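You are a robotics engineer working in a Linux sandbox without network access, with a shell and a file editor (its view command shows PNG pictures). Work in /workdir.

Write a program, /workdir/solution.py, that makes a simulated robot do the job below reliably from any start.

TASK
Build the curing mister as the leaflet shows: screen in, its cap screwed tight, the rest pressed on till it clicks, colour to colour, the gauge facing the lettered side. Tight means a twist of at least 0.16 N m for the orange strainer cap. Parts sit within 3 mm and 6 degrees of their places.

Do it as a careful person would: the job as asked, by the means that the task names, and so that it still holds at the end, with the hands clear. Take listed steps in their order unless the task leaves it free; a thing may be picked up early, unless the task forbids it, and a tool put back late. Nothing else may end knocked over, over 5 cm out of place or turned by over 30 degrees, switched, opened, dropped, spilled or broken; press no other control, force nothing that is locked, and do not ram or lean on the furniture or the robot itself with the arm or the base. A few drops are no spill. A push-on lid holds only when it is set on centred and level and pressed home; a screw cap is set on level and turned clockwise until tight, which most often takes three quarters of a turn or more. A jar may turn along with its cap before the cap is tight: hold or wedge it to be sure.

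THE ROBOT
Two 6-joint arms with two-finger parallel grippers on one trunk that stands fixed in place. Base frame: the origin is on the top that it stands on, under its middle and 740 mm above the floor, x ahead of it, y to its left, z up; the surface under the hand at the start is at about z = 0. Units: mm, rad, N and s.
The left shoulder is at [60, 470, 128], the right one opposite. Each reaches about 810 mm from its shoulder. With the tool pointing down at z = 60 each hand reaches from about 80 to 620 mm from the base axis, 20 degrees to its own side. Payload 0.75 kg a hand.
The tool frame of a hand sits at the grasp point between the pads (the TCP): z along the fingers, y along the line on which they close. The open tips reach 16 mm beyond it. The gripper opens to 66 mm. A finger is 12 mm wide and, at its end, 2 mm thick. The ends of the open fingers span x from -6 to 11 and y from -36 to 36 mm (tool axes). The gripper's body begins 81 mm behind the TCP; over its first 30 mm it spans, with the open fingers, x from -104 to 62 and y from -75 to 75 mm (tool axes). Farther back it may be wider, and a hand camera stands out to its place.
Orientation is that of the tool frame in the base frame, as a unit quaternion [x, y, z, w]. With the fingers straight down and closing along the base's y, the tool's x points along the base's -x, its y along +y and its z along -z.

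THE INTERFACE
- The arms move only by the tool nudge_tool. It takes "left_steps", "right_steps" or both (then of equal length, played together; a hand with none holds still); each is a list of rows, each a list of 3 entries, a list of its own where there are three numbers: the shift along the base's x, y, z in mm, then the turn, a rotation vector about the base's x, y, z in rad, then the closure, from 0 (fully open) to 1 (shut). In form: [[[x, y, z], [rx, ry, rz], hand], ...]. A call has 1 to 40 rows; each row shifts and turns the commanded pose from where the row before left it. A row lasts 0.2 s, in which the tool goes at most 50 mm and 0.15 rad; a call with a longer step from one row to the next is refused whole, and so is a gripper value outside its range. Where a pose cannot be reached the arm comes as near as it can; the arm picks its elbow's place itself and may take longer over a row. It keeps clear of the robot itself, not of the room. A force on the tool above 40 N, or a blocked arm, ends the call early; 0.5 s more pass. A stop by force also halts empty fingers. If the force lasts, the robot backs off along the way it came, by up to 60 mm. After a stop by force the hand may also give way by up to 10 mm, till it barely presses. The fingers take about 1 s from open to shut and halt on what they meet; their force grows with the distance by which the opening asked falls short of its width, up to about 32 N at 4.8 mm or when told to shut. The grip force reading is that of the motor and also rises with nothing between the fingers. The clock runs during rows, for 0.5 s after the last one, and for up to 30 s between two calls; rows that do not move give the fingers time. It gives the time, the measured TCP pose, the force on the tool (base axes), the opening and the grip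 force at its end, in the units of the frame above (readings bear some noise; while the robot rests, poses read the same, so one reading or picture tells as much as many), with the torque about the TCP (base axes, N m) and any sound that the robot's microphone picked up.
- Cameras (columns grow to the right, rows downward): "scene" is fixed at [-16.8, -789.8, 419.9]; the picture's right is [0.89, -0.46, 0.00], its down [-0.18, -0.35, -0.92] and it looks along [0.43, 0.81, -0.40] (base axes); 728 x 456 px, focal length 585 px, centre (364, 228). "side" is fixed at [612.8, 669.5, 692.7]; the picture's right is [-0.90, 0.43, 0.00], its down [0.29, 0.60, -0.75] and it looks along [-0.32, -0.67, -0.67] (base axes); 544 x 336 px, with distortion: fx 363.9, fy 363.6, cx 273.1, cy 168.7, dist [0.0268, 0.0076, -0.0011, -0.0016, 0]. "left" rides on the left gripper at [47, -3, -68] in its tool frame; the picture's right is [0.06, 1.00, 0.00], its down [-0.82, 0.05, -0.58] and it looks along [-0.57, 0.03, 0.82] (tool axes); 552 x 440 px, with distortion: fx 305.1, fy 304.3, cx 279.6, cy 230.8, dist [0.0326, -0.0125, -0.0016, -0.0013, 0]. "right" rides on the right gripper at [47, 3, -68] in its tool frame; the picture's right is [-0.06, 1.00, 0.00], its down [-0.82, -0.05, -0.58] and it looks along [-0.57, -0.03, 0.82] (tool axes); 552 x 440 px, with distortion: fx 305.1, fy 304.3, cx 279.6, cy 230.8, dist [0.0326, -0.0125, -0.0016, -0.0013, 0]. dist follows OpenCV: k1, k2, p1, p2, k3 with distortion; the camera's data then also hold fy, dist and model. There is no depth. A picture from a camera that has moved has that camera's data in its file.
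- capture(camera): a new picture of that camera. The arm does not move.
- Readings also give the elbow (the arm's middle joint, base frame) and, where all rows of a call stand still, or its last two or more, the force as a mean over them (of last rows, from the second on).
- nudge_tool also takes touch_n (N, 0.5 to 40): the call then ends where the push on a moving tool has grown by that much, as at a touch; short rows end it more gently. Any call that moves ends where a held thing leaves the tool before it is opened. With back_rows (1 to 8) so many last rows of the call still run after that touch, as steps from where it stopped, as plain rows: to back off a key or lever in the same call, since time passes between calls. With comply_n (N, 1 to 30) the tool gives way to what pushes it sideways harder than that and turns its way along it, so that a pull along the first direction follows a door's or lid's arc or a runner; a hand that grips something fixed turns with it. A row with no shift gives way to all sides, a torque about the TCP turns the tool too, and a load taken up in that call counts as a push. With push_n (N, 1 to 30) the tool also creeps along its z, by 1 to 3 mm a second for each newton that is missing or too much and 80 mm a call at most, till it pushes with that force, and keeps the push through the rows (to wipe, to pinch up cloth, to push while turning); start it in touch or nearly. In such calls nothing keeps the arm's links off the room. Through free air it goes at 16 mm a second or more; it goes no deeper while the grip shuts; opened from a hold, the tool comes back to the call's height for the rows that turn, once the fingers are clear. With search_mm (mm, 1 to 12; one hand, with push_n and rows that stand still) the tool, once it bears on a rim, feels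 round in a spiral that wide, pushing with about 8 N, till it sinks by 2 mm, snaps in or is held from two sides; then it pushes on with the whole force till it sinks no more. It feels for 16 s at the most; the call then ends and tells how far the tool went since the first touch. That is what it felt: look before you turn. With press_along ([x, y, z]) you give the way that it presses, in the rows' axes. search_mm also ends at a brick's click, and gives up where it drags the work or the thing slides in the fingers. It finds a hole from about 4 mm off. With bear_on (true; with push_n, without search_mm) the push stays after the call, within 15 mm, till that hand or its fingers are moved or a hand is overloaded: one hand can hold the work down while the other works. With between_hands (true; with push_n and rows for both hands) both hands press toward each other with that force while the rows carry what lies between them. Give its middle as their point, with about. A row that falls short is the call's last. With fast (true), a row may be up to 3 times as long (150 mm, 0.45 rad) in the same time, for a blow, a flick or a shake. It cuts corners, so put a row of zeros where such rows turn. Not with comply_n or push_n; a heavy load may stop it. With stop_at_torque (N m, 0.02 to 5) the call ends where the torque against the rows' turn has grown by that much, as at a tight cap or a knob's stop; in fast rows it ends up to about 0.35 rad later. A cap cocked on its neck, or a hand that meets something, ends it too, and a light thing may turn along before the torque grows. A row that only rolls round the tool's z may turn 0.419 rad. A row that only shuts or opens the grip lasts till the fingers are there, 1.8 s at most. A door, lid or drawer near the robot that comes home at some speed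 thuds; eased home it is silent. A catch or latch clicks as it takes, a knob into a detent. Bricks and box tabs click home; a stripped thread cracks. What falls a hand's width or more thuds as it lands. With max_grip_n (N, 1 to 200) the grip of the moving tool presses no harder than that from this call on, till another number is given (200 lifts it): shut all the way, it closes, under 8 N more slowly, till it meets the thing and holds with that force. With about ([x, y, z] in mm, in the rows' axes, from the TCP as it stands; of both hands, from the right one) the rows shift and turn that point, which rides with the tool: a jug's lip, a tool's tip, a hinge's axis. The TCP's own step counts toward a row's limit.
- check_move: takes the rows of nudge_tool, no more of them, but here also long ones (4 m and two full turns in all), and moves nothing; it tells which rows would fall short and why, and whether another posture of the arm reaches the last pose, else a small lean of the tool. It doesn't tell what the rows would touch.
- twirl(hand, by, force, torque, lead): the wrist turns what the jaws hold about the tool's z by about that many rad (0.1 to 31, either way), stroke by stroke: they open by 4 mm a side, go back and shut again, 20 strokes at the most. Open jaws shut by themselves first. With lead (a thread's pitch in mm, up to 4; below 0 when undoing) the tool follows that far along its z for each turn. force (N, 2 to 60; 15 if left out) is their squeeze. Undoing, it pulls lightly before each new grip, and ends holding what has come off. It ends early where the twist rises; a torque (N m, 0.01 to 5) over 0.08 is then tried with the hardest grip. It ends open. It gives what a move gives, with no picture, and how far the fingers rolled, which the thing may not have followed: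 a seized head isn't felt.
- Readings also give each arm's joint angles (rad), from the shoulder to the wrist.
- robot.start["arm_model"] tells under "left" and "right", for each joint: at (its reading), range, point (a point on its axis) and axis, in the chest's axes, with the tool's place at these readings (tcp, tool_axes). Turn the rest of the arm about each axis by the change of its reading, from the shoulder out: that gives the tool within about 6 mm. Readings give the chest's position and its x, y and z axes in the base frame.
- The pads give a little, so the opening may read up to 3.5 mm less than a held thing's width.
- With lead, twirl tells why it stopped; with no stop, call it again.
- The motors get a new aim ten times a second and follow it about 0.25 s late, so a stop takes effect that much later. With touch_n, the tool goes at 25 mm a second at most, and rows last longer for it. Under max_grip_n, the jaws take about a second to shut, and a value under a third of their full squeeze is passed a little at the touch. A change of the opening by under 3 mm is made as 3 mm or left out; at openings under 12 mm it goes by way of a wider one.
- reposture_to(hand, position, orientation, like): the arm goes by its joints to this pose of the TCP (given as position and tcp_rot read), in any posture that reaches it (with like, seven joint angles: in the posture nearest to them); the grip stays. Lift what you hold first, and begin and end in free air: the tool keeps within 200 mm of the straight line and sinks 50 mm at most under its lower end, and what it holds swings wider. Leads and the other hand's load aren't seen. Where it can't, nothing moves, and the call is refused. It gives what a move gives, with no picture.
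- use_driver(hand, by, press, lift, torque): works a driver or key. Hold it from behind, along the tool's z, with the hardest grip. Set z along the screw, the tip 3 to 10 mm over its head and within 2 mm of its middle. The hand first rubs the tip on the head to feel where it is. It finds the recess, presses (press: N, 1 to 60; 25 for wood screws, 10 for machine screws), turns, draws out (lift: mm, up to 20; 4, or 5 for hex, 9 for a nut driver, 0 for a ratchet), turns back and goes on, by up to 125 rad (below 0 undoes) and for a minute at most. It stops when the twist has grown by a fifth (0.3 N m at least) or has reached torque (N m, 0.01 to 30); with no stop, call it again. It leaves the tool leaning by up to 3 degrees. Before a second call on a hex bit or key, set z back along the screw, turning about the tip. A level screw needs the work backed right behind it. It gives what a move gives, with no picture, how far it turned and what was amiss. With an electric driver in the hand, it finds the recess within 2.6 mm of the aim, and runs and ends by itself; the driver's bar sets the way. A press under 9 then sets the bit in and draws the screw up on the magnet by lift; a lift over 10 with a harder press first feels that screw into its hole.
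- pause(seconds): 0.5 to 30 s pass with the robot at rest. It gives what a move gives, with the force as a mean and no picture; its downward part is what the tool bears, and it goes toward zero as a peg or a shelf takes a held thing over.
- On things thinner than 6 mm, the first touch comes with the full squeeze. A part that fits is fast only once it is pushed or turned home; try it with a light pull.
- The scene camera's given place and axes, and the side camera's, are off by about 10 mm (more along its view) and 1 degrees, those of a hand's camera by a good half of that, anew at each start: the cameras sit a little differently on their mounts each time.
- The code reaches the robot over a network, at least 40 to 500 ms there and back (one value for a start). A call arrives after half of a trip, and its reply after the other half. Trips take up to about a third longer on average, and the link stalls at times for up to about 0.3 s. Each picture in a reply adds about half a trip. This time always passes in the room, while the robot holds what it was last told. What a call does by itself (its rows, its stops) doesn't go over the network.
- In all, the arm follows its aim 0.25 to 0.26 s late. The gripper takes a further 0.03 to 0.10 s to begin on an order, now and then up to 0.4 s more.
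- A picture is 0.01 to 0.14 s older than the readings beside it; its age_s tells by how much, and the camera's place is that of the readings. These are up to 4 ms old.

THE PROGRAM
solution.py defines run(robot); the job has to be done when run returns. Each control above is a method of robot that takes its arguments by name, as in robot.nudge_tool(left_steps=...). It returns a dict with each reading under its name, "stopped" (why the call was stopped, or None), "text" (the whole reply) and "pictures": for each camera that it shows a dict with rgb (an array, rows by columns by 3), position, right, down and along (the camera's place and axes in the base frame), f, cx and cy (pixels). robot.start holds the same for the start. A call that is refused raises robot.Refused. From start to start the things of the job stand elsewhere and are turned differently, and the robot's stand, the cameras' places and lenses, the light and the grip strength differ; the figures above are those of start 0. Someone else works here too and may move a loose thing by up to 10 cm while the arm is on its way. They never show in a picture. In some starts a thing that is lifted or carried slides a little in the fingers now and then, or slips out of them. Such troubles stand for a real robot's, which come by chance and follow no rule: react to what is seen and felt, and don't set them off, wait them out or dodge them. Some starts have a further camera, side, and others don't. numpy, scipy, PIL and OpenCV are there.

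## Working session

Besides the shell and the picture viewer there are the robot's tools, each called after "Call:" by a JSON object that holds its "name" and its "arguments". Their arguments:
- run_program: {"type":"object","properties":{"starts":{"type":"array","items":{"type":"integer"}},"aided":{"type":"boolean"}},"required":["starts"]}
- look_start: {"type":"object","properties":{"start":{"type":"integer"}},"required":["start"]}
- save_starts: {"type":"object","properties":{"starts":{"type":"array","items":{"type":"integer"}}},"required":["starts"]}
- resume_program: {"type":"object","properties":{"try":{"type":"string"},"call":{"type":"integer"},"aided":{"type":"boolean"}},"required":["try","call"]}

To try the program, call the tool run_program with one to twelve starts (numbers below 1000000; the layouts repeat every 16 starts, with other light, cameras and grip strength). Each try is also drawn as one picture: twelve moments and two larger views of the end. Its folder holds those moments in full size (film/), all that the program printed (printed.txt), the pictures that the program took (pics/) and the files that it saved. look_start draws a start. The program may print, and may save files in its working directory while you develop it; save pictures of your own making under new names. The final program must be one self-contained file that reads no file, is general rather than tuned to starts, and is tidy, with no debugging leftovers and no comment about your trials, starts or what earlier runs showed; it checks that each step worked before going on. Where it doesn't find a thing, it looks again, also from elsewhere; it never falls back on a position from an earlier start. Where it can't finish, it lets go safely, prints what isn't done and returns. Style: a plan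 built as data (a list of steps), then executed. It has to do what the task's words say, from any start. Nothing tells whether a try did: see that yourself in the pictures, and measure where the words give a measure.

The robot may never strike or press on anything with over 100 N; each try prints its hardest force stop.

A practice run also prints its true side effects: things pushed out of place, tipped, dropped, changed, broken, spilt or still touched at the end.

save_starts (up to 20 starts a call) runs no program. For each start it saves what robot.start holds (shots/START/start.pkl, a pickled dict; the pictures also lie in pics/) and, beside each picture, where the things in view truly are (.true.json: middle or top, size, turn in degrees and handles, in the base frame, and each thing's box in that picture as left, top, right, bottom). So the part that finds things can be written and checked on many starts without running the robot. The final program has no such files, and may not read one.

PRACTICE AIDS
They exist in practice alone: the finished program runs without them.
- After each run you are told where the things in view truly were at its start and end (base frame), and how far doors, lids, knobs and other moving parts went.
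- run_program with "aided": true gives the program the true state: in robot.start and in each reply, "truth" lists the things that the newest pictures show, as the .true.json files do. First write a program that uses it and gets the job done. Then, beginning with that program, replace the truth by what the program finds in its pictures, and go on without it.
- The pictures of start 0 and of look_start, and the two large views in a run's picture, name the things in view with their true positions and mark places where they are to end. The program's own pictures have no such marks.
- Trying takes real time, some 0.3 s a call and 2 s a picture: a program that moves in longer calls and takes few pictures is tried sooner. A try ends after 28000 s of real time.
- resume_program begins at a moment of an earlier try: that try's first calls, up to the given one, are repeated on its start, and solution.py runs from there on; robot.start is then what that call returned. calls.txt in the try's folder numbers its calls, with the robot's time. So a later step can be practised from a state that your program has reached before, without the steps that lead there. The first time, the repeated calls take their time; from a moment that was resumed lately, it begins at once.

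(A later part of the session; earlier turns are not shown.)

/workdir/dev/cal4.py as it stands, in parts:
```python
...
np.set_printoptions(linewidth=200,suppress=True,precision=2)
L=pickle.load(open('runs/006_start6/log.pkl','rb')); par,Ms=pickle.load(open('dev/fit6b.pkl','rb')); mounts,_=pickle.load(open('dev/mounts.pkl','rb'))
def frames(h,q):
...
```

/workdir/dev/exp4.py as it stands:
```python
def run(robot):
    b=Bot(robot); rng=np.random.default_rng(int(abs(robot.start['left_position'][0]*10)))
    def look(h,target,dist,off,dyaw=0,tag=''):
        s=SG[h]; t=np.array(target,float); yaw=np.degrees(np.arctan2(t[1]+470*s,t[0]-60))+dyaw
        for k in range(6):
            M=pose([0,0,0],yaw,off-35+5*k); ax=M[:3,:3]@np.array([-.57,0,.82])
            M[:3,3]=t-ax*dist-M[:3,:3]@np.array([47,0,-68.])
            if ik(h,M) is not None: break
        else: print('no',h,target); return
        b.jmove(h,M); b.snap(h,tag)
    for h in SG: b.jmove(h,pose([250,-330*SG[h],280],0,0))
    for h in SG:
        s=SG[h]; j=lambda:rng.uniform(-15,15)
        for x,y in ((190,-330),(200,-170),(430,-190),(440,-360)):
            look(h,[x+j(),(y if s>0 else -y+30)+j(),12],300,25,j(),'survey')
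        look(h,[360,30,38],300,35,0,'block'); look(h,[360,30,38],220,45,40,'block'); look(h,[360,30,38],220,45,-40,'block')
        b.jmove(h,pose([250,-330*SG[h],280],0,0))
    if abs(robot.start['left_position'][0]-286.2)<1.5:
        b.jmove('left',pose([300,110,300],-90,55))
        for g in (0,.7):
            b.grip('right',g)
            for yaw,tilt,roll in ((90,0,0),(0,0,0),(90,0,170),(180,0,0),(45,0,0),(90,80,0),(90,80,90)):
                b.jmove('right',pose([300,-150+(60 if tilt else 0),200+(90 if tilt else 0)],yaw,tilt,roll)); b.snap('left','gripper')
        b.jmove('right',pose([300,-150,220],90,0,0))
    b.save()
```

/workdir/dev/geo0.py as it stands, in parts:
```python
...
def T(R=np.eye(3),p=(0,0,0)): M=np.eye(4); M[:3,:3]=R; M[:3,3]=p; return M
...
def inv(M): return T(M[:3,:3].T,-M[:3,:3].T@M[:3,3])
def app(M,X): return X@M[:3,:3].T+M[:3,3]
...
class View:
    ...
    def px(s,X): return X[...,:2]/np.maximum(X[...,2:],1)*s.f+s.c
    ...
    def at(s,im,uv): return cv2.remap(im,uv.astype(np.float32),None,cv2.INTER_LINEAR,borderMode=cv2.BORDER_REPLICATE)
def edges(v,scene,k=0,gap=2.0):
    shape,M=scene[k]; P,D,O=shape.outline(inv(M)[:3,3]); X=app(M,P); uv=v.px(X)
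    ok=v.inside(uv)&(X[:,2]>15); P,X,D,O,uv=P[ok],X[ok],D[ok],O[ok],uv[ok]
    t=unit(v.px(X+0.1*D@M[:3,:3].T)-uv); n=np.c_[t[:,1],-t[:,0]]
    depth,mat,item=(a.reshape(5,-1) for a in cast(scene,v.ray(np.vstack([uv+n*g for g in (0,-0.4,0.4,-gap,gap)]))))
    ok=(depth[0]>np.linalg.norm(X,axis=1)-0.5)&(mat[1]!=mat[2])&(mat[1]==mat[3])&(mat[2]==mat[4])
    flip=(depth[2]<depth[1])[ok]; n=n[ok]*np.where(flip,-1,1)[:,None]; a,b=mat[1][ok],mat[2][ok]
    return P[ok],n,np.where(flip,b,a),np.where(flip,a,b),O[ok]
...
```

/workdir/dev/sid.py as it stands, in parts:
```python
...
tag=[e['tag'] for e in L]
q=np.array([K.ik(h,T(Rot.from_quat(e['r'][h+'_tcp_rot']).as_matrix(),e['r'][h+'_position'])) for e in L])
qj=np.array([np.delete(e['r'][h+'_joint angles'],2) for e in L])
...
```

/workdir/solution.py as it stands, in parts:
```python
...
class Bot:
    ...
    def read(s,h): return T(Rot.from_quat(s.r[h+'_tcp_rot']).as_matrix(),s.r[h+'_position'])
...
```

View /workdir/view/m.png

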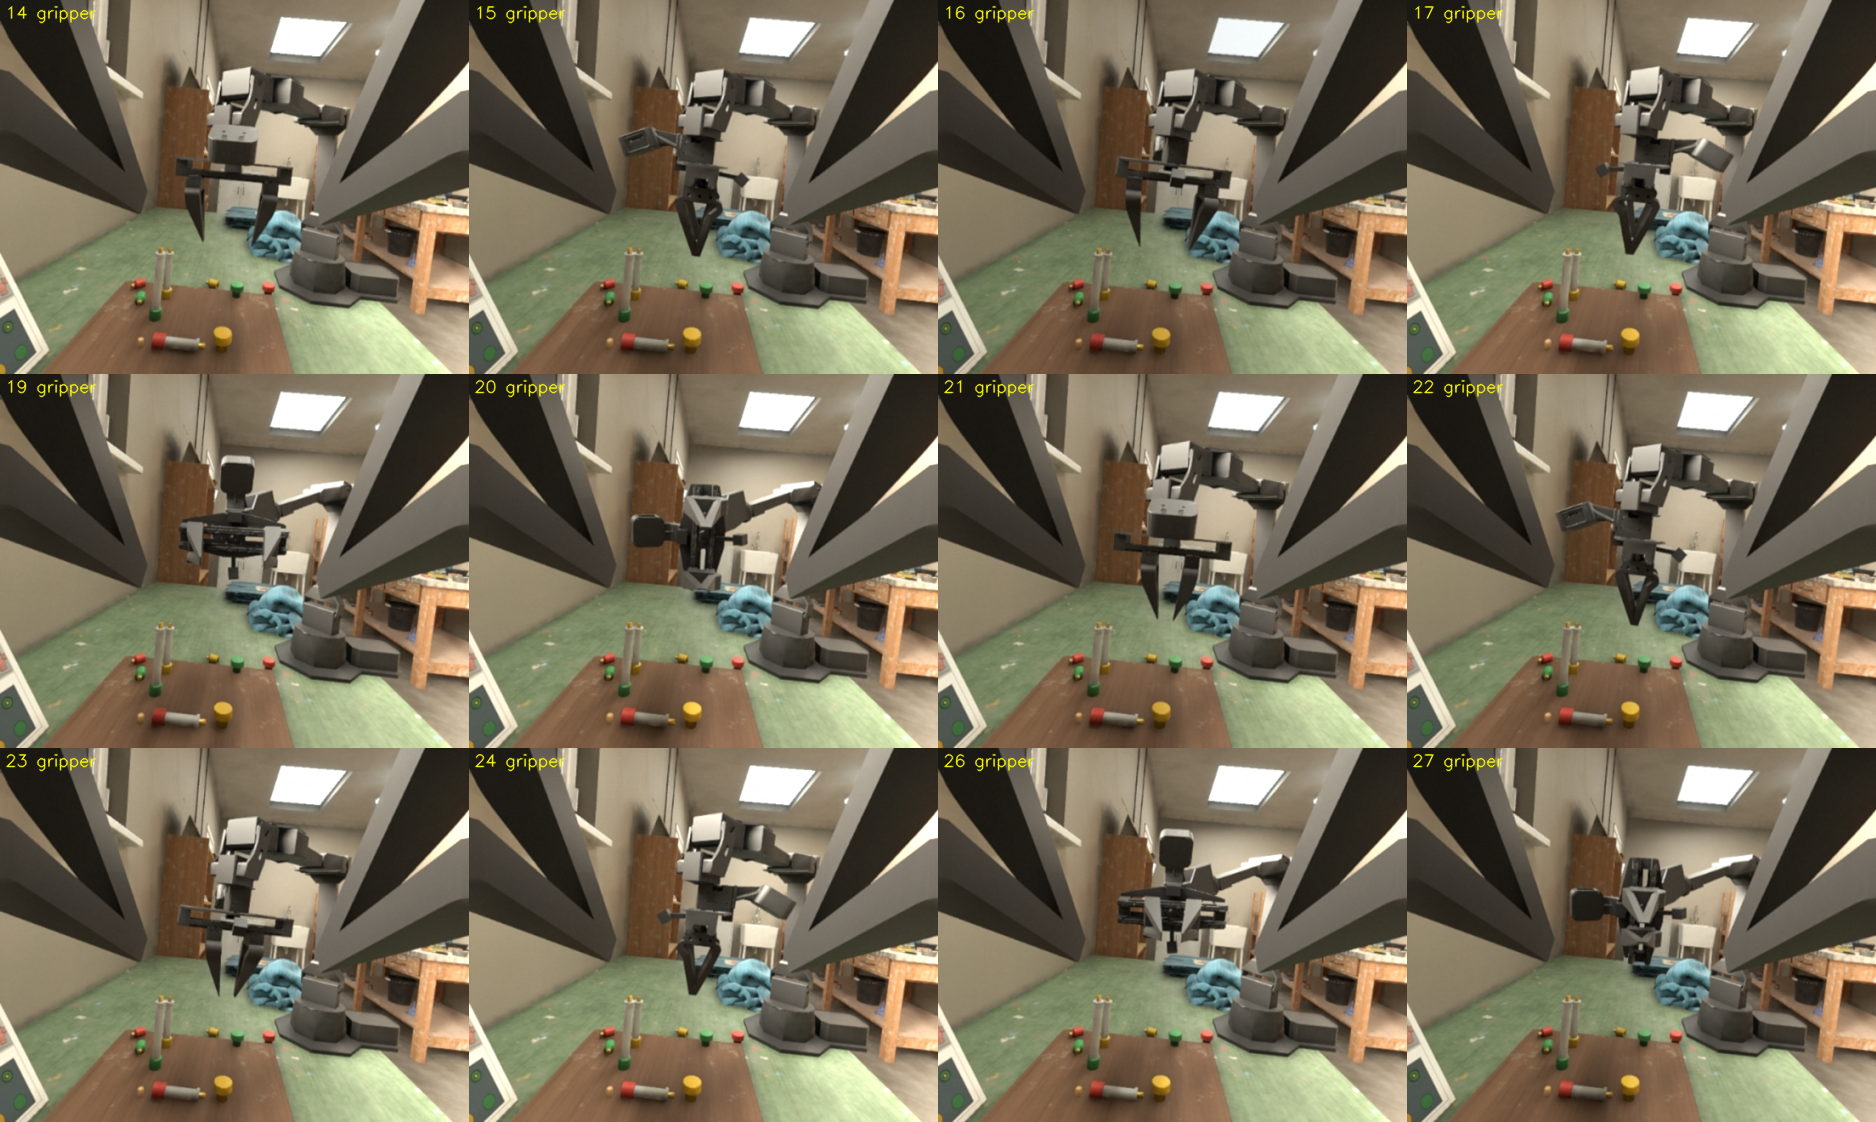

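View /workdir/view/n.png

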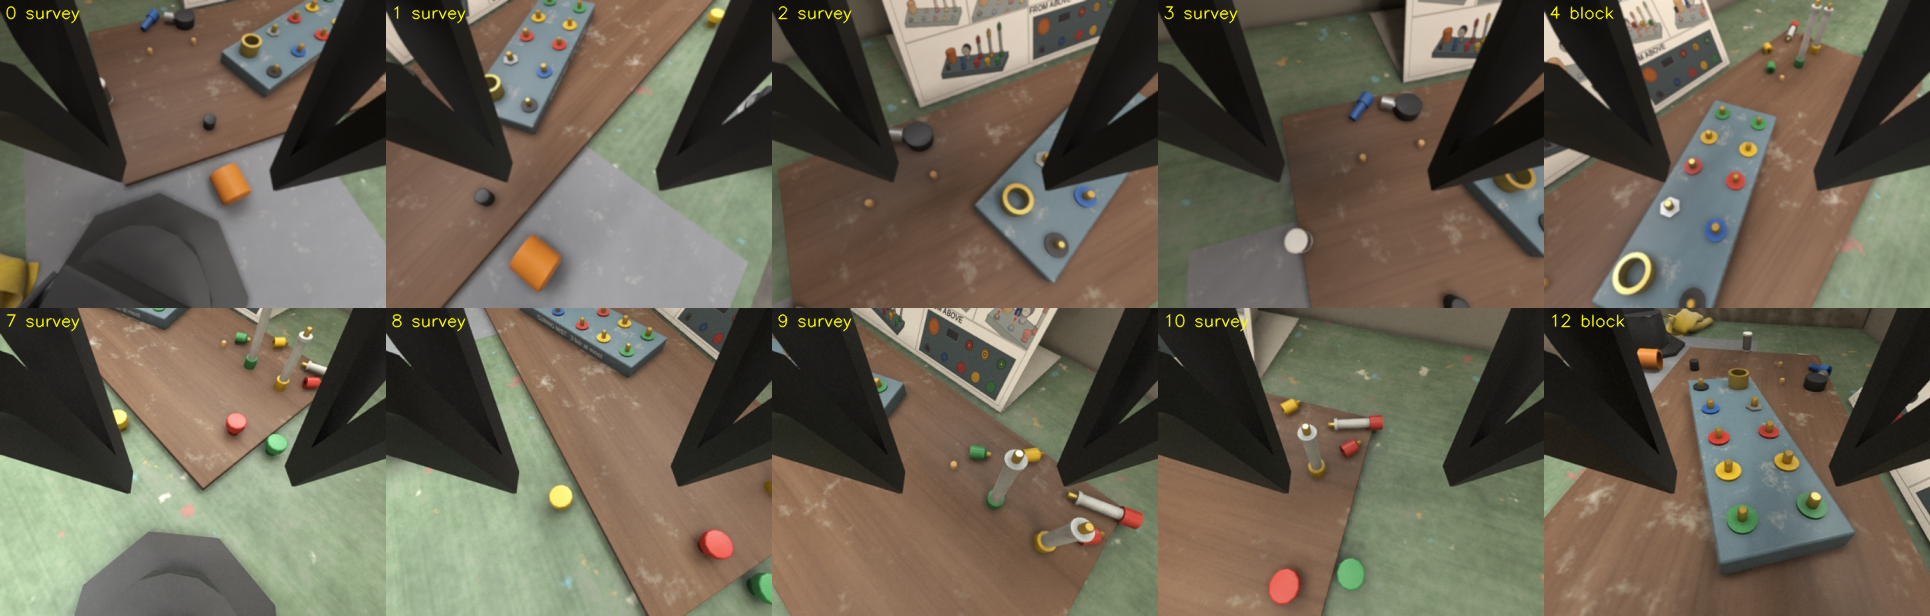

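```bash
cd /workdir && cat > dev/grip.py <<'EOF'
import sys; sys.path[:0]=['dev','tools']
from geo0 import *
L=pickle.load(open('runs/008_start0/log.pkl','rb')); mounts,_=pickle.load(open('dev/mounts.pkl','rb'))
def tcp(r,h): return T(Rot.from_quat(r[h+'_tcp_rot']).as_matrix(),r[h+'_position'])
out=[]
for i,(a,b,c,cv) in ((15,(0,2,1,0)),(17,(0,2,1,0)),(14,(1,2,0,0)),(16,(1,2,0,0)),(19,(1,0,2,-85)),(26,(1,0,2,-85))):
    e=L[i]; v=View(e['pic']); C=tcp(e['r'],'left')@mounts[(0,'left')]; M=inv(C)@tcp(e['r'],'right')
    s=2.; us=np.arange(-130,130,1/s); vs=np.arange(-240,40,1/s) if b==2 else np.arange(-140,140,1/s)
    X=np.zeros((len(vs),len(us),3)); X[...,a]=us[None]; X[...,b]=vs[:,None]; X[...,c]=cv
    im=(v.at(v.rgb,v.px(app(M,X)))/255)**.6*255; im=im[...,::-1].astype(np.uint8).copy()
    for u in range(-120,130,20):
        x=int((u-us[0])*s); im[::3,x]=(0,255,255); cv2.putText(im,str(u),(x-10,10),0,.33,(0,0,255),1)
    for w in range(int(vs[0]),int(vs[-1]),20):
        y=int((w-vs[0])*s); im[y,::3]=(0,255,255); cv2.putText(im,str(w),(0,y),0,.35,(0,0,255),1)
    print(i,inv(M)[:3,3].round()); out.append(im)
cv2.imwrite('view/m.png',np.vstack([np.hstack(out[:3]),np.hstack(out[3:])]))
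EOF
python3 dev/grip.py
```

```text
15 [   1.  349. -108.]
17 [  -5. -348. -112.]
14 [-353.    8. -106.]
16 [ 343.   61. -114.]
19 [-76.  -0. 278.]
26 [-75.  -3. 275.]
```

View /workdir/view/m.png

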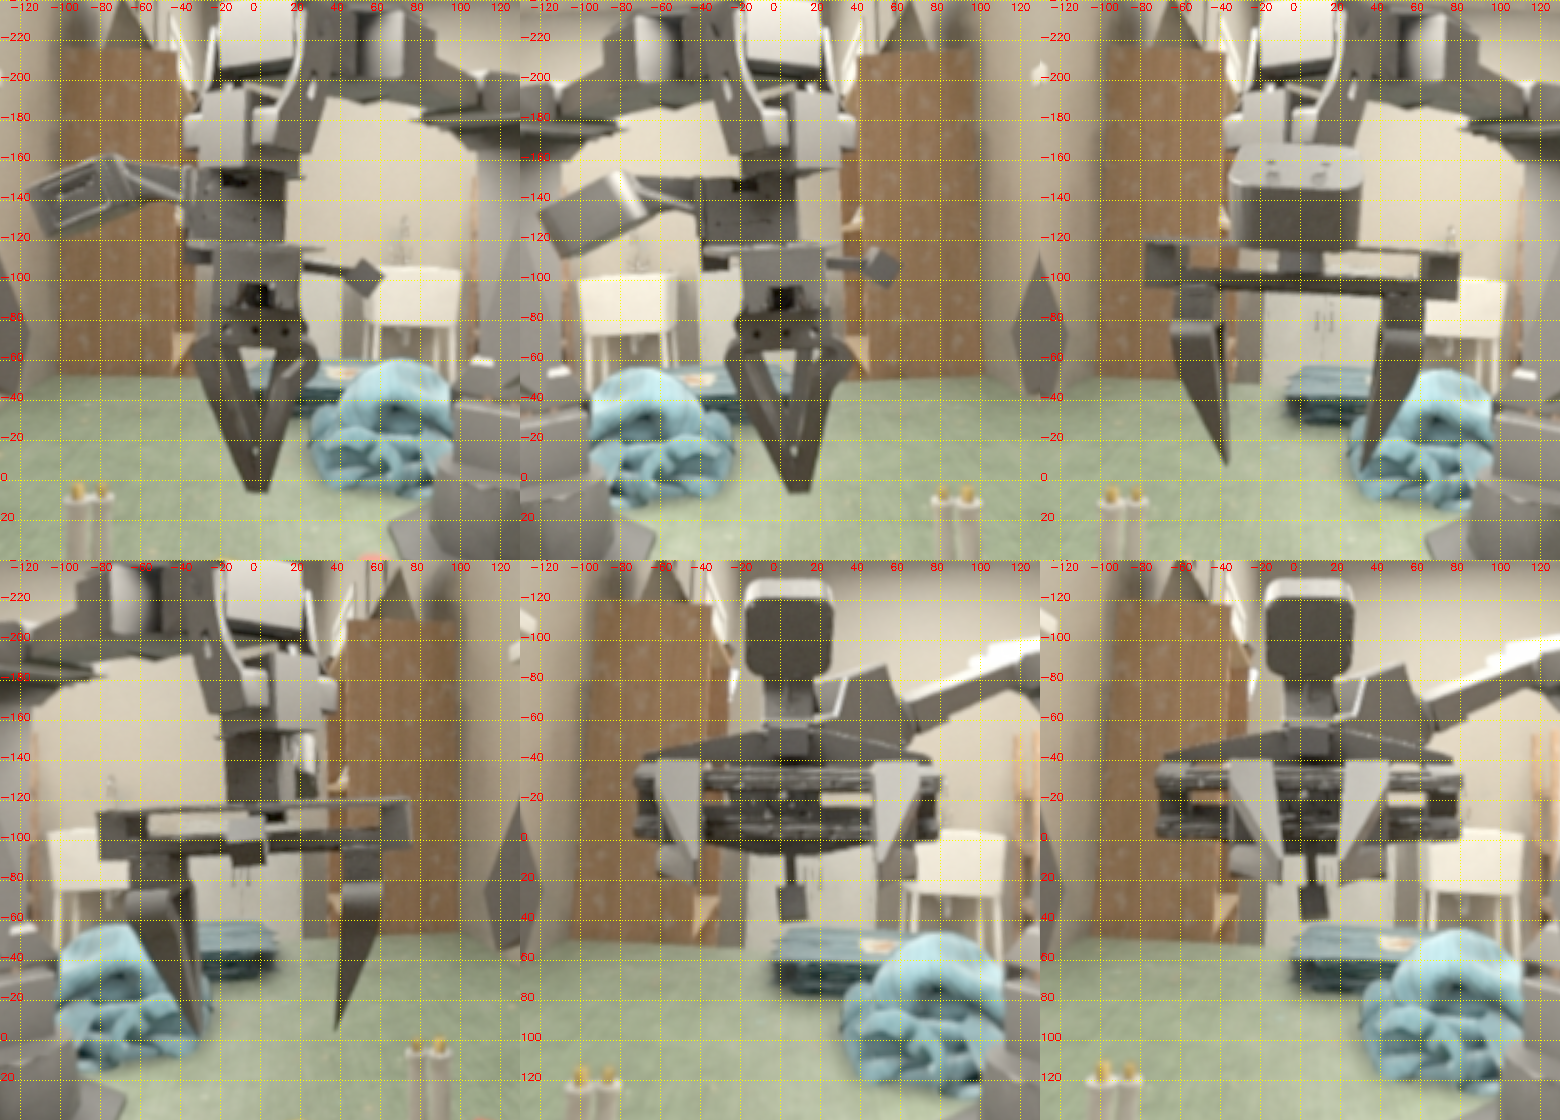

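```bash
cd /workdir
mkdir -p src && cat > build.py <<'EOF'
import sys,glob
code='\n\n'.join(open(f).read() for f in sorted(glob.glob('/workdir/src/*.py')))
open('/workdir/dev/lib.py','w').write(code)
if len(sys.argv)>1:
    extra=''.join('\n\n'+open(f).read() for f in sys.argv[1:] if f!='final')
    open('/workdir/solution.py','w').write(code+extra)
EOF
cat > src/10_geometry.py <<'EOF'
"""Builds the curing mister with two arms, guided by the hand cameras.

Poses are 4x4 matrices (mm, base frame). A part's own frame has its origin in the mouth of its
socket and z along its axis, pointing up once it is fitted.
"""
from dataclasses import dataclass
from functools import cached_property

import cv2
import numpy as np
from scipy.spatial import ConvexHull
from scipy.spatial.transform import Rotation

DEG = np.pi / 180
X, Y, Z = 0, 1, 2
RANDOM = np.random.default_rng(1)


# ---------------------------------------------------------------- geometry

def shift(x=0.0, y=0.0, z=0.0):
    """Translation; like the other helpers here it also works on stacks."""
    offset = np.stack(np.broadcast_arrays(x, y, z), -1)
    pose = np.tile(np.eye(4), offset.shape[:-1] + (1, 1))
    pose[..., :3, 3] = offset
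    return pose


def turn(axis, angle):
    pose = np.tile(np.eye(4), np.shape(angle) + (1, 1))
    i, j = (axis + 1) % 3, (axis + 2) % 3
    pose[..., i, i] = pose[..., j, j] = np.cos(angle)
    pose[..., j, i] = np.sin(angle)
    pose[..., i, j] = -np.sin(angle)
    return pose


def frame(rotation, position):
    pose = np.eye(4)
    pose[:3, :3], pose[:3, 3] = rotation, position
    return pose


def inv(pose):
    back = pose.copy()
    back[..., :3, :3] = np.swapaxes(pose[..., :3, :3], -1, -2)
    back[..., :3, 3:] = -back[..., :3, :3] @ pose[..., :3, 3:]
    return back


def rotate(pose, vectors):
    return vectors @ np.swapaxes(pose[..., :3, :3], -1, -2)


def apply(pose, points):
    return rotate(pose, points) + (pose[..., None, :3, 3] if pose.ndim > 2 else pose[:3, 3])


def norm(vectors):
    return np.sqrt((np.asarray(vectors) ** 2).sum(-1))


def unit(vectors):
    return vectors / np.maximum(norm(vectors), 1e-9)[..., None]


def wrap(angle):
    return (angle + np.pi) % (2 * np.pi) - np.pi


def moved(pose, step):
    """The pose shifted by step[:3] and turned about its origin by step[3:], in the outer axes."""
    return frame(cv2.Rodrigues(np.array(step[3:], float))[0] @ pose[:3, :3], pose[:3, 3] + step[:3])


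def between(start, end):
    """The step that moves start to end."""
    spin = Rotation.from_matrix(end[:3, :3] @ start[:3, :3].T).as_rotvec()
    return np.r_[end[:3, 3] - start[:3, 3], spin]


def tilt_of(pose):
    """Angle between the pose's z axis and straight up."""
    return np.arccos(np.clip(pose[..., 2, 2], -1, 1))


def heading(vector):
    return np.arctan2(vector[..., 1], vector[..., 0])


# ---------------------------------------------------------------- arm kinematics

UPPER_ARM, FOREARM, HAND, ELBOW_CRANK = 305.9, 300.0, 199.7, 0.196
SIDES = {"left": -1, "right": 1}
JOINT_LOW = np.array([-2.2, -1.5, 0.50, -1.9, 0.22, -2.85])
JOINT_HIGH = np.array([2.9, 1.15, 2.85, 1.9, 2.10, 2.85])


def shoulder(side):
    return np.array([60.0, -470.0 * side, 128.0])


def links(side, joints):
    """Frames of the elbow, the wrist and the tool."""
    q = np.moveaxis(joints, -1, 0)
    waist = shift(*shoulder(side)) @ turn(Z, side * q[0])
    elbow = waist @ turn(Y, q[1] + ELBOW_CRANK) @ shift(z=UPPER_ARM) @ turn(Y, q[2] - ELBOW_CRANK)
    wrist = elbow @ shift(z=FOREARM) @ turn(Z, side * q[3]) @ turn(Y, q[4])
    return elbow, wrist, wrist @ turn(Z, side * q[5]) @ shift(z=HAND)


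def forward(side, joints):
    return links(side, joints)[2]


def inverse(side, tool):
    """Joint angles for a tool pose; out of reach, those of the stretched arm."""
    wrist = tool[..., :3, 3] - HAND * tool[..., :3, 2] - shoulder(side)
    cosine = (norm(wrist) ** 2 - UPPER_ARM ** 2 - FOREARM ** 2) / (2 * UPPER_ARM * FOREARM)
    bend = np.arccos(np.clip(cosine, -1, 1))
    lift = (np.arctan2(norm(wrist[..., :2]), wrist[..., 2])
            - np.arctan2(FOREARM * np.sin(bend), UPPER_ARM + FOREARM * np.cos(bend)))
    rest = turn(Y, -lift - bend) @ turn(Z, -heading(wrist)) @ tool
    return np.stack([side * heading(wrist), lift - ELBOW_CRANK, bend + ELBOW_CRANK,
                     side * heading(rest[..., :2, 2]), tilt_of(rest),
                     side * np.arctan2(rest[..., 2, 1], -rest[..., 2, 0])], -1)


def within_limits(joints, margin=0.0):
    return ((joints > JOINT_LOW + margin) & (joints < JOINT_HIGH - margin)).all(-1)


def jacobian(side, joints):
    tool = forward(side, joints)
    return np.array([between(tool, other) for other in forward(side, joints + 1e-5 * np.eye(6))]).T / 1e-5
EOF
cat > src/20_shapes.py <<'EOF'
# ---------------------------------------------------------------- shapes

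MATERIALS = ["other", "red", "yellow", "green", "blue", "orange", "black", "white", "steel", "mesh",
             "brass", "block", "finger"]


def cone(material, low, high, radius, top_radius=None, at=(0, 0, 0), axis=(0, 0, 1)):
    """A cylinder or cut cone: base point, axis, length, both radii, material."""
    return np.r_[np.add(at, np.multiply(axis, low)), axis, high - low, radius, top_radius or radius,
                 MATERIALS.index(material)]


class Shape:
    """A solid made of cones and convex hulls, with sample points on its edges and faces."""

    def __init__(self, cones=(), hulls=(), edge_step=1.5, face_step=4.0):
        self.cones = np.array(cones, float).reshape(-1, 10)
        self.hulls = [(MATERIALS.index(material), ConvexHull(corners)) for material, corners in hulls]
        self.planes = [np.unique(hull.equations.round(5), axis=0) for _, hull in self.hulls]
        self.edge_step, self.face_step = edge_step, face_step

    @staticmethod
    def _ring(axis, radius, step):
        angles = np.linspace(0, 2 * np.pi, max(8, int(2 * np.pi * radius / step)), endpoint=False)[:, None]
        first = unit(np.cross(axis, [1, 0.1, 0]))
        return np.cos(angles) * first + np.sin(angles) * np.cross(axis, first)

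    @cached_property
    def creases(self):
        """Rows of point and direction along all sharp edges."""
        rows = []
        for piece in self.cones:
            base, axis = piece[:3], piece[3:6]
            for height, radius in ((0, piece[7]), (piece[6], piece[8])):
                ring = self._ring(axis, radius, self.edge_step)
                rows.append(np.c_[base + axis * height + radius * ring, np.cross(axis, ring)])
        for _, hull in self.hulls:
            for face, corner in np.ndindex(hull.neighbors.shape):
                other = hull.neighbors[face, corner]
                if other > face and hull.equations[face, :3] @ hull.equations[other, :3] < 0.9999:
                    start, end = hull.points[np.delete(hull.simplices[face], corner)]
                    count = int(norm(end - start) / (2 * self.edge_step)) + 1
                    points = start + (end - start) * (np.arange(count)[:, None] + 0.5) / count
                    rows.append(np.c_[points, np.tile(unit(end - start), (count, 1))])
        return np.vstack(rows)

    def outline(self, eye):
        """The creases and the cones' flanks as seen from a point in the shape's frame."""
        rows = [self.creases]
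        for piece in self.cones:
            base, axis, length, radius = piece[:3], piece[3:6], piece[6], piece[7]
            slope, height = (piece[8] - radius) / length, (eye - base) @ axis
            across = eye - base - height * axis
            cosine = (radius + slope * height) / (norm(across) + 1e-9)
            count = int(length / self.edge_step * 1.5)
            if abs(cosine) < 0.98 and count > 1:
                heights = (np.arange(count)[:, None] + 0.5) / count * length
                for sine in np.sqrt(1 - cosine ** 2) * np.array([-1, 1]):
                    out = unit(across) * cosine + np.cross(axis, unit(across)) * sine
                    rows.append(np.c_[base + axis * heights + out * (radius + slope * heights),
                                      np.tile(unit(axis + slope * out), (count, 1))])
        return np.hsplit(np.vstack(rows), 2)

    @cached_property
    def skin(self):
        """Points, normals, areas and materials of samples of the outer surface."""
        rows, step = [], self.face_step

        def add(points, normals, area, material):
            rows.append(np.c_[points, np.broadcast_to(normals, points.shape),
                              np.tile([area / len(points), material], (len(points), 1))])

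        for piece in self.cones:
            base, axis, (length, low, high, material) = piece[:3], piece[3:6], piece[6:]
            count = max(1, round(length / step))
            for share in (np.arange(count) + 0.5) / count:
                radius = low + share * (high - low)
                ring = self._ring(axis, radius, step * 1.3)
                add(base + axis * share * length + ring * radius, unit(ring + axis * (low - high) / length),
                    2 * np.pi * radius * np.hypot(length, low - high) / count, material)
            for height, radius, way in ((0, low, -1), (length, high, 1)):
                count = max(1, round(radius / step))
                for inner in (np.arange(count) + 0.5) / count * radius:
                    add(base + axis * height + inner * self._ring(axis, inner, step * 1.3), way * axis,
                        2 * np.pi * inner * radius / count, material)
        for material, hull in self.hulls:
            for corners, plane in zip(hull.points[hull.simplices], hull.equations):
                area = norm(np.cross(corners[1] - corners[0], corners[2] - corners[0])) / 2
                if area > step ** 2:
                    add(RANDOM.dirichlet([1, 1, 1], int(area / step ** 2 / 3) + 1) @ corners, plane[:3], area, material)
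        rows = np.vstack(rows)
        rows = rows[~self.contains(rows[:, :3] + 0.3 * rows[:, 3:6])]
        return rows[:, :3], rows[:, 3:6], rows[:, 6], rows[:, 7].astype(int)

    def contains(self, points):
        inside = np.zeros(len(points), bool)
        for piece in self.cones:
            height = (points - piece[:3]) @ piece[3:6]
            radius = piece[7] + (piece[8] - piece[7]) * height / piece[6]
            inside |= (height > 0) & (height < piece[6]) & (norm(points - piece[:3]) ** 2 < radius ** 2 + height ** 2)
        for planes in self.planes:
            inside |= (points @ planes[:, :3].T + planes[:, 3] < 0).all(1)
        return inside


def cast(scene, rays):
    """Depth, material and scene index of what unit rays from the origin hit in [(shape, pose)]."""
    depth, material, item = np.full(len(rays), np.inf), np.zeros(len(rays), int), np.full(len(rays), -1)
    cones = np.vstack([np.c_[apply(pose, shape.cones[:, :3]), rotate(pose, shape.cones[:, 3:6]),
                             shape.cones[:, 6:], np.full(len(shape.cones), index)]
                       for index, (shape, pose) in enumerate(scene)])
    middle = cones[:, :3] + cones[:, 3:6] * cones[:, 6:7] / 2
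    bound = norm(middle) ** 2 - cones[:, 6] ** 2 / 4 - cones[:, 7:9].max(1) ** 2
    which, ray = np.nonzero(middle @ rays.T > np.sqrt(np.maximum(bound, 0))[:, None])
    cones, way = cones[which], rays[ray]
    base, axis, length = cones[:, :3], cones[:, 3:6], cones[:, 6]
    along, offset = (way * axis).sum(1) + 1e-12, (base * axis).sum(1)
    slope = (cones[:, 8] - cones[:, 7]) / length
    radius = cones[:, 7] - slope * offset
    a = 1 - along ** 2 * (1 + slope ** 2) + 1e-12
    b = along * offset - (way * base).sum(1) - radius * slope * along
    square = b ** 2 - a * (norm(base) ** 2 - offset ** 2 - radius ** 2)
    first, second = (-b - np.sqrt(abs(square))) / a, (-b + np.sqrt(abs(square))) / a
    caps = np.array([offset, offset + length]) / along
    near = np.maximum(np.where((a > 0) | (slope * along > 0), first, -np.inf), caps.min(0))
    far = np.minimum(np.where((a > 0) | (slope * along <= 0), second, np.inf), caps.max(0))
    hits = np.nonzero((square > 0) & (near < far) & (near > 0))[0]
    hits = hits[np.argsort(-near[hits])]
    depth[ray[hits]], material[ray[hits]], item[ray[hits]] = near[hits], cones[hits, 9], cones[hits, 10]
    for index, (shape, pose) in enumerate(scene):
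        for (hull_material, _), planes in zip(shape.hulls, shape.planes):
            normals = rotate(pose, planes[:, :3])
            facing = normals @ rays.T + 1e-12
            reach = (normals @ pose[:3, 3] - planes[:, 3])[:, None] / facing
            near, far = np.where(facing < 0, reach, -np.inf).max(0), np.where(facing > 0, reach, np.inf).min(0)
            hits = (near < far) & (near > 0) & (near < depth)
            depth[hits], material[hits], item[hits] = near[hits], hull_material, index
    return depth, material, item


def finger_shape(side):
    """One finger in the tool frame, with the gripper shut."""
    tip = [(7.4, 17), (-2.5, 17), (1.3, -1)]
    profiles = [tip + [(15.7, -25), (5.7, -25)], [(15.7, -25), (5.7, -25), (8.8, -42), (18.2, -38)],
                [(18.2, -38), (8.8, -42), (18, -51), (24.9, -45), (26.2, -51), (21.7, -57), (17, -55)],
                [(2.5, 17)] + tip[1:] + [(-17.6, -48.3), (-26.3, -48.3)],
                [(-17.6, -48.3), (-26.3, -48.3), (-31, -62), (-23, -62)],
                [(21.7, -57), (17, -55), (-25, -60), (-25, -75), (18, -75)]]
    return Shape(hulls=[("finger", [(x, side * (PAD_SLOPE * (FINGER_TIP - z) + thickness), z) for x, z in profile
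                                    for thickness in (0, min(20, 1.9 + 0.44 * (FINGER_TIP - z)))])
                        for profile in profiles], edge_step=0.6)


FINGER_TIP, PAD_SLOPE = 17.0, 0.102
FINGERS = {side: finger_shape(side) for side in (1, -1)}
EOF
cat > src/25_parts.py <<'EOF'
# ---------------------------------------------------------------- the block and its parts

BOARD_TOP, BLOCK_TOP, WASHER, SPIGOT_TOP = 12.0, 38.0, 3.0, 13.5
WELL = (-116, 24)
SPIGOTS = {"gauge": (-46, 30, 4.9, "steel"), "drain cap": (-119, -36, 3.9, "black"), "hose tail": (-51, -31, 4.9, "blue"),
           "red riser": (14, 30, 4.9, "red"), "yellow riser": (67, 30, 4.9, "yellow"), "green riser": (120, 30, 4.9, "green"),
           "red knob": (14, -31, 3.9, "red"), "yellow knob": (67, -31, 3.9, "yellow"), "green knob": (120, -31, 3.9, "green")}


def block_shape():
    """The origin is the middle of the top face; the lettered side faces -y."""
    slab = [(sx * (150 - inset), sy * (55 - inset), z) for sx in (-1, 1) for sy in (-1, 1)
            for inset, z in ((1.5, 0), (0, -1.5), (0, -24.5), (1.5, -26))]
    cones, hulls = [cone("brass", 0, 21, 16.4, at=WELL + (0,))], [("block", slab)]
    for x, y, radius, colour in SPIGOTS.values():
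        cones.append(cone("brass", WASHER, SPIGOT_TOP, radius, at=(x, y, 0)))
        if colour == "steel":
            hulls.append((colour, [(x + 12.4 * np.cos(a), y + 12.4 * np.sin(a), z)
                                   for a in np.arange(6) * 60 * DEG for z in (0, WASHER)]))
        else:
            cones.append(cone(colour, 0, WASHER, 12.45, at=(x, y, 0)))
    return Shape(cones, hulls, edge_step=2.2, face_step=7.0)


BLOCK = block_shape()


@dataclass(eq=False)
class Part:
    name: str
    shape: Shape
    colour: str
    length: float
    radius: float
    lying_tilt: float = 90.0


def make_parts():
    parts = [Part("screen", Shape([cone("white", 0, 4, 11.5), cone("mesh", 4, 38, 10.5), cone("white", 38, 42, 11.5)]),
                  "white", 42, 11.5),
             Part("strainer cap", Shape([cone("orange", 0, 42, 20.8)], face_step=6.0), "orange", 42, 21),
             Part("gauge", Shape([cone("steel", 0, 18, 10.5), cone("steel", 18, 21, 5),
                                  cone("black", -10.5, 10.5, 20, at=(0, 0, 40), axis=(0, 1, 0))], face_step=5.0),
                  "black", 60, 10.5),
             Part("hose tail", Shape([cone("blue", 0, 18, 10.5), cone("blue", 18, 46, 7)]), "blue", 46, 10.5, 97),
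             Part("drain cap", Shape([cone("black", 0, 20, 9.5)]), "black", 20, 9.5)]
    for colour, length in (("red", 78), ("yellow", 103), ("green", 128)):
        parts += [Part(colour + " riser", Shape([cone(colour, 0, 18, 10.5), cone("white", 18, length - 15, 7.5),
                                                 cone("white", length - 15, length - 11, 9.5),
                                                 cone("brass", length - 11, length, 3.9)], face_step=5.0),
                       colour, length, 10.5, 92),
                  Part(colour + " knob", Shape([cone(colour, 0, 14, 9), cone(colour, 14, 27, 14.3)]), colour, 27, 14.3, 94),
                  Part(colour + " nozzle", Shape([cone(colour, 0, 18, 9.5), cone(colour, 18, 24, 9, 4),
                                                  cone("brass", 24, 28, 2.5)], face_step=3.5), colour, 28, 9.5)]
    return {part.name: part for part in parts}
EOF
python3 tools/crops.py 2>&1 | head -3; cat tools/crops.py
```

```text
Traceback (most recent call last):
  File "/workdir/tools/crops.py", line 3, in <module>
    out,cols,half,scale=sys.argv[1],int(sys.argv[2]),int(sys.argv[3]),float(sys.argv[4])
import sys,pickle,cv2,numpy as np
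# crops.py out cols half scale run:idx ...
out,cols,half,scale=sys.argv[1],int(sys.argv[2]),int(sys.argv[3]),float(sys.argv[4])
C={};ims=[]
for a in sys.argv[5:]:
    r,i=a.split(':')
    if r not in C: C[r]=pickle.load(open(f'runs/{r}/log.pkl','rb'))
    im=C[r][int(i)]['pic']['rgb'][231-half:231+half,280-half:280+half][::-1,::-1,::-1].copy()
    im=cv2.resize(im,None,fx=scale,fy=scale,interpolation=cv2.INTER_CUBIC)
    cv2.putText(im,a[4:],(5,18),0,0.5,(0,255,255),1,cv2.LINE_AA); ims.append(im)
while len(ims)%cols: ims.append(ims[0]*0)
cv2.imwrite(out,np.vstack([np.hstack(ims[i:i+cols]) for i in range(0,len(ims),cols)]))
```

```bash
cd /workdir && python3 -c "
import pickle;print(pickle.load(open('dev/mounts.pkl','rb'))[1].round(3))"
cat > src/30_colours.py <<'EOF'
COLOURS = []
EOF
cat > src/35_vision.py <<'EOF'
COLOUR_LOW, COLOUR_STEP, COLOUR_CELLS = np.array([-1.8, -2.6, 2.3]), np.array([0.03, 0.03, 0.2]), (140, 140, 18)


def colour_features(rgb):
    red, green, blue = np.moveaxis(np.log(rgb + np.float32(10)), -1, 0)
    return np.stack([red - green, blue - green, np.log(rgb.mean(-1) + np.float32(10))], -1)


def colour_cells(features):
    cells = ((features - COLOUR_LOW.astype(np.float32)) / COLOUR_STEP.astype(np.float32)).astype(np.int32)
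    return np.ravel_multi_index(np.moveaxis(cells, -1, 0), COLOUR_CELLS, mode="clip")


def colour_tables():
    """Per colour cell: how common it is, and the evidence for each material. The last cell is 'unseen'."""
    grid = COLOUR_LOW + COLOUR_STEP * (np.indices(COLOUR_CELLS).reshape(3, -1).T + 0.5)
    density = np.zeros((len(grid), len(MATERIALS)))
    for material, weight, mean, (aa, ba, bb, ca, cb, cc) in COLOURS:
        root = np.array([[aa, 0, 0], [ba, bb, 0], [ca, cb, cc]])
        distance = norm((grid - mean) @ np.linalg.inv(root).T) ** 2
        density[:, MATERIALS.index(material)] += weight / (aa * bb * cc) * (1 + distance / 12) ** -7.5
    overall = density[:, 0] + 0.02 * density[:, 1:].sum(1) + 0.01
    evidence = np.clip(np.log(density / overall[:, None] + 1e-9) / 2, -1, 1)
    return np.log(overall), np.vstack([evidence, np.zeros(len(MATERIALS))]).astype(np.float32)


COMMONNESS, EVIDENCE = colour_tables()
UNSEEN = len(COMMONNESS)


class View:
    """An undistorted hand-camera picture, with the camera's pose and the fingers that block it."""

    def __init__(self, picture):
        self.focal = np.array([picture["f"], picture.get("fy", picture["f"])])
        self.centre = np.array([picture["cx"], picture["cy"]])
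        self.size = np.array(picture["rgb"].shape[1::-1])
        matrix = np.array([[self.focal[0], 0, self.centre[0]], [0, self.focal[1], self.centre[1]], [0, 0, 1]])
        maps = cv2.initUndistortRectifyMap(matrix, np.array(picture.get("dist", np.zeros(5)), float), None, matrix,
                                           tuple(self.size.tolist()), cv2.CV_32FC1)
        self.rgb = cv2.remap(picture["rgb"].astype(np.float32), *maps, cv2.INTER_LINEAR, borderMode=cv2.BORDER_REPLICATE)
        left, _, right = np.linalg.svd(np.c_[picture["right"], picture["down"], picture["along"]])
        self.reported = self.camera = frame(left @ right, picture["position"])
        self.blockers = []

    def pixels(self, points):
        """Where points given in the camera's frame appear."""
        return points[..., :2] / np.maximum(points[..., 2:], 1) * self.focal + self.centre

    def rays(self, pixels):
        return unit(np.concatenate([(pixels - self.centre) / self.focal, np.ones(pixels.shape[:-1] + (1,))], -1))

    def shows(self, pixels, margin=6):
        return ((pixels > margin) & (pixels < self.size - 1 - margin)).all(-1)

    def sample(self, pixels):
        return cv2.remap(self.rgb, pixels.astype(np.float32), None, cv2.INTER_LINEAR, borderMode=cv2.BORDER_REPLICATE)

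    def silhouette(self, scene, grow):
        """Mask of the pixels covered by [(shape, pose in the camera's frame)]."""
        mask = np.zeros(self.rgb.shape[:2], np.uint8)
        for shape, pose in scene:
            for corners in shape.convex_pieces:
                points = apply(pose, corners)
                if points[:, 2].max() > 10:
                    pixels = np.clip(self.pixels(points), -9000, 9000).round().astype(np.int32)
                    cv2.fillConvexPoly(mask, cv2.convexHull(pixels), 1)
        return cv2.dilate(mask, np.ones((2 * grow + 1,) * 2, np.uint8)) > 0

    @cached_property
    def cells(self):
        """Colour cell of each pixel, after taking out the picture's colour cast."""
        features, hidden = colour_features(cv2.GaussianBlur(self.rgb, (0, 0), 0.7)), self.silhouette(self.blockers, 3)
        some = features[::11, ::11][~hidden[::11, ::11]]
        casts = np.stack(np.meshgrid(*[np.arange(-5, 6) * 0.03] * 2, [0.0]), -1).reshape(-1, 1, 3)
        fits = COMMONNESS[colour_cells(some - casts)].mean(1) - (norm(casts[:, 0]) / 0.2) ** 2
        self.cast = casts[fits.argmax(), 0]
        cells = colour_cells(features - self.cast.astype(np.float32))
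        cells[hidden] = cells[[0, -1]] = cells[:, [0, -1]] = UNSEEN
        return cells

    def cells_at(self, pixels, cells=None):
        column, row = np.moveaxis(np.clip(pixels + 0.5, 0, self.size - 1).astype(np.int32), -1, 0)
        return (self.cells if cells is None else cells)[row, column]


def agreement(shape, poses, view, cells=None):
    """For each pose: the seen area of the shape (mm^2) and that area weighted by colour evidence."""
    points, normals, areas, materials = shape.skin
    poses = inv(view.camera) @ poses
    points, normals = apply(poses, points), rotate(poses, normals)
    seen = view.cells_at(view.pixels(points), cells)
    areas = areas * np.maximum(-(points * normals).sum(-1) / norm(points), 0) * (seen != UNSEEN)
    return areas.sum(-1), (areas * EVIDENCE[seen, materials]).sum(-1)


def visible_edges(view, scene):
    """Edge points of scene[0] that part two materials: points, image normals, inner and outer material."""
    shape, pose = scene[0]
    points, ways = shape.outline(inv(pose)[:3, 3])
    placed = apply(pose, points)
    keep = view.shows(view.pixels(placed)) & (placed[:, 2] > 15)
    points, placed, pixels = points[keep], placed[keep], view.pixels(placed[keep])
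    normals = unit(view.pixels(placed + 0.1 * rotate(pose, ways[keep])) - pixels)[:, ::-1] * [1, -1]
    rays = view.rays(np.vstack([pixels + normals * offset for offset in (0, -0.4, 0.4, -2, 2)]))
    depth, material, item = (values.reshape(5, -1) for values in cast(scene, rays))
    keep = ((depth[0] > norm(placed) - 0.5) & (material[1] != material[2])
            & (material[1] == material[3]) & (material[2] == material[4]))
    flip = (item[1] != 0) & (item[2] == 0)
    normals[flip] *= -1
    inner, outer = np.where(flip, material[[2, 1]], material[[1, 2]])
    return points[keep], normals[keep], inner[keep], outer[keep]


def find_edges(view, pixels, normals, inner, reach):
    """Offset along each normal to the likeliest edge, and its weight."""
    offsets = np.arange(-reach - 2.5, reach + 2.51, 0.5)
    line = pixels[:, None] + normals[:, None] * offsets[:, None]
    profile = sum(view.sample(line + side * normals[:, None, ::-1] * [1, -1]) for side in (-1, 0, 1)) / 3
    logs = np.log(profile + 12)
    logs -= 0.7 * logs.mean(2, keepdims=True)
    strength, contrast = norm(profile[:, 7:-3] - profile[:, 3:-7]), norm(logs[:, 7:-3] - logs[:, 3:-7])
    evidence = EVIDENCE[view.cells_at(line), inner[:, None]]
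    peaks = np.zeros(strength.shape, bool)
    peaks[:, 1:-1] = (strength[:, 1:-1] >= strength[:, 2:]) & (strength[:, 1:-1] > strength[:, :-2])
    offsets = offsets[5:-5]
    score = (peaks * np.minimum(contrast, 0.3) * np.exp(-0.5 * (offsets / reach) ** 2)
             * np.exp(0.5 * (evidence[:, :-10] - evidence[:, 10:])))
    rows, best = np.arange(len(pixels)), np.clip(score.argmax(1), 1, len(offsets) - 2)
    before, top, after = (strength[rows, best + step] for step in (-1, 0, 1))
    fine = np.clip(0.5 * (before - after) / (before - 2 * top + after - 1e-9), -1, 1)
    return offsets[best] + 0.5 * fine, (score[rows, best] > 0.04) * np.minimum(top / 20, 1)


def edge_rows(view, points, normals, pivot):
    """How far each edge point moves along its normal (px) per step about the pivot; all in the camera's frame."""
    scaled = normals * view.focal / points[:, 2:]
    rows = np.c_[scaled, -(scaled * points[:, :2]).sum(1) / points[:, 2]]
    return np.c_[rows, np.cross(points - pivot, rows)]


def stiffness(spread, axes=np.eye(4)):
    """Information matrix of a pose from its spreads (3 in mm, 3 in degrees) along the given axes."""
    both = np.kron(np.eye(2), axes[:3, :3])
    return both @ np.diag((np.array(spread) * [1, 1, 1, DEG, DEG, DEG]) ** -2.0) @ both.T


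@dataclass
class Fit:
    pose: np.ndarray
    information: np.ndarray
    support: float
    count: int


def fit_edges(shape, pose, views, prior, others=(), reaches=(5, 3, 2), anchor=None):
    """Refines a pose on the edges in the views; prior ties it to the anchor, others may hide it."""
    anchor = pose if anchor is None else anchor
    for reach in reaches:
        matches = []
        for view in views:
            to_camera = inv(view.camera)
            scene = [(thing, to_camera @ place) for thing, place in [(shape, pose), *others]] + view.blockers
            points, normals, inner, _ = visible_edges(view, scene)
            if len(points):
                pixels = view.pixels(apply(scene[0][1], points))
                offsets, weights = find_edges(view, pixels, normals, inner, reach)
                matches.append((view, points, normals, pixels + normals * offsets[:, None], weights))
        if not matches:
            return Fit(pose, np.zeros((6, 6)), 0.0, 0)
        weights = np.concatenate([match[-1] for match in matches])
        for _ in range(5):
            rows, misses = [], []
            for view, points, normals, found, _ in matches:
                seen = inv(view.camera) @ pose
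                placed = apply(seen, points)
                rows.append(edge_rows(view, placed, normals, seen[:3, 3]) @ np.kron(np.eye(2), view.camera[:3, :3].T))
                misses.append(((found - view.pixels(placed)) * normals).sum(1))
            rows, misses = np.vstack(rows), np.concatenate(misses)
            weighted = rows.T * weights / (1 + (misses / max(0.5, reach / 4)) ** 2)
            pose = moved(pose, np.linalg.solve(weighted @ rows + prior, weighted @ misses + prior @ between(pose, anchor)))
    return Fit(pose, weighted @ rows, np.mean((weights > 0.4) & (abs(misses) < 1)), len(misses))


def fit_mount(views, widths, mount):
    """The camera's pose in the tool frame, from the dark fingers' outlines; None if they aren't found."""
    start, tool = inv(mount), inv(mount)
    prior = stiffness((3, 3, 5, 0.7, 0.7, 0.7))
    for reach in (28, 16, 10, 6, 4, 3, 2, 2):
        lines = []
        for view, width in zip(views, widths):
            points, ways = finger_outline(width)
            pixels = view.pixels(apply(tool, points))
            normals = unit(view.pixels(apply(tool, points + 0.1 * ways)) - pixels)[:, ::-1] * [1, -1]
            offsets = np.arange(-reach - 3.5, reach + 3.51, 0.25)
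            grey = view.sample(pixels[:, None] + normals[:, None] * offsets[:, None]).mean(2)
            level = np.log(grey + 8) * 66 if reach > 3 else grey
            rise = (level[:, 18:-10] - level[:, 10:-18]) * (grey[:, 4:-24] < 62)
            keep = view.shows(pixels, 8) & (rise.max(1) > 10)
            found = pixels + normals * offsets[14:-14][rise.argmax(1), None]
            lines.append((view, points[keep], normals[keep], found[keep]))
        for _ in range(6):
            rows = np.vstack([edge_rows(view, apply(tool, points), normals, tool[:3, 3]) for view, points, normals, _ in lines])
            misses = np.concatenate([((found - view.pixels(apply(tool, points))) * normals).sum(1)
                                     for view, points, normals, found in lines])
            weighted = rows.T / (1 + (misses / max(0.4, reach / 5)) ** 2) / max(0.4, reach / 5) ** 2
            tool = moved(tool, np.linalg.solve(weighted @ rows + prior, weighted @ misses + prior @ between(tool, start)))
    return inv(tool) if np.sum(abs(misses) < 0.7) > 50 * len(views) else None
EOF
python3 - <<'EOF'
import re
s=open('/workdir/src/20_shapes.py').read()
s=s.replace('''    def contains(self, points):''','''    @cached_property
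    def convex_pieces(self):
        """Corner points of each convex piece."""
        rings = [self._ring(piece[3:6], 1, 0.4) for piece in self.cones]
        return [np.vstack([piece[:3] + ring * piece[7], piece[:3] + piece[3:6] * piece[6] + ring * piece[8]])
                for piece, ring in zip(self.cones, rings)] + [hull.points for _, hull in self.hulls]

    def contains(self, points):''')
open('/workdir/src/20_shapes.py','w').write(s)
EOF
```

```text
[  7.423  -2.464  17.062  15.769 -25.075   0.102   1.887   0.442  -0.059]
```

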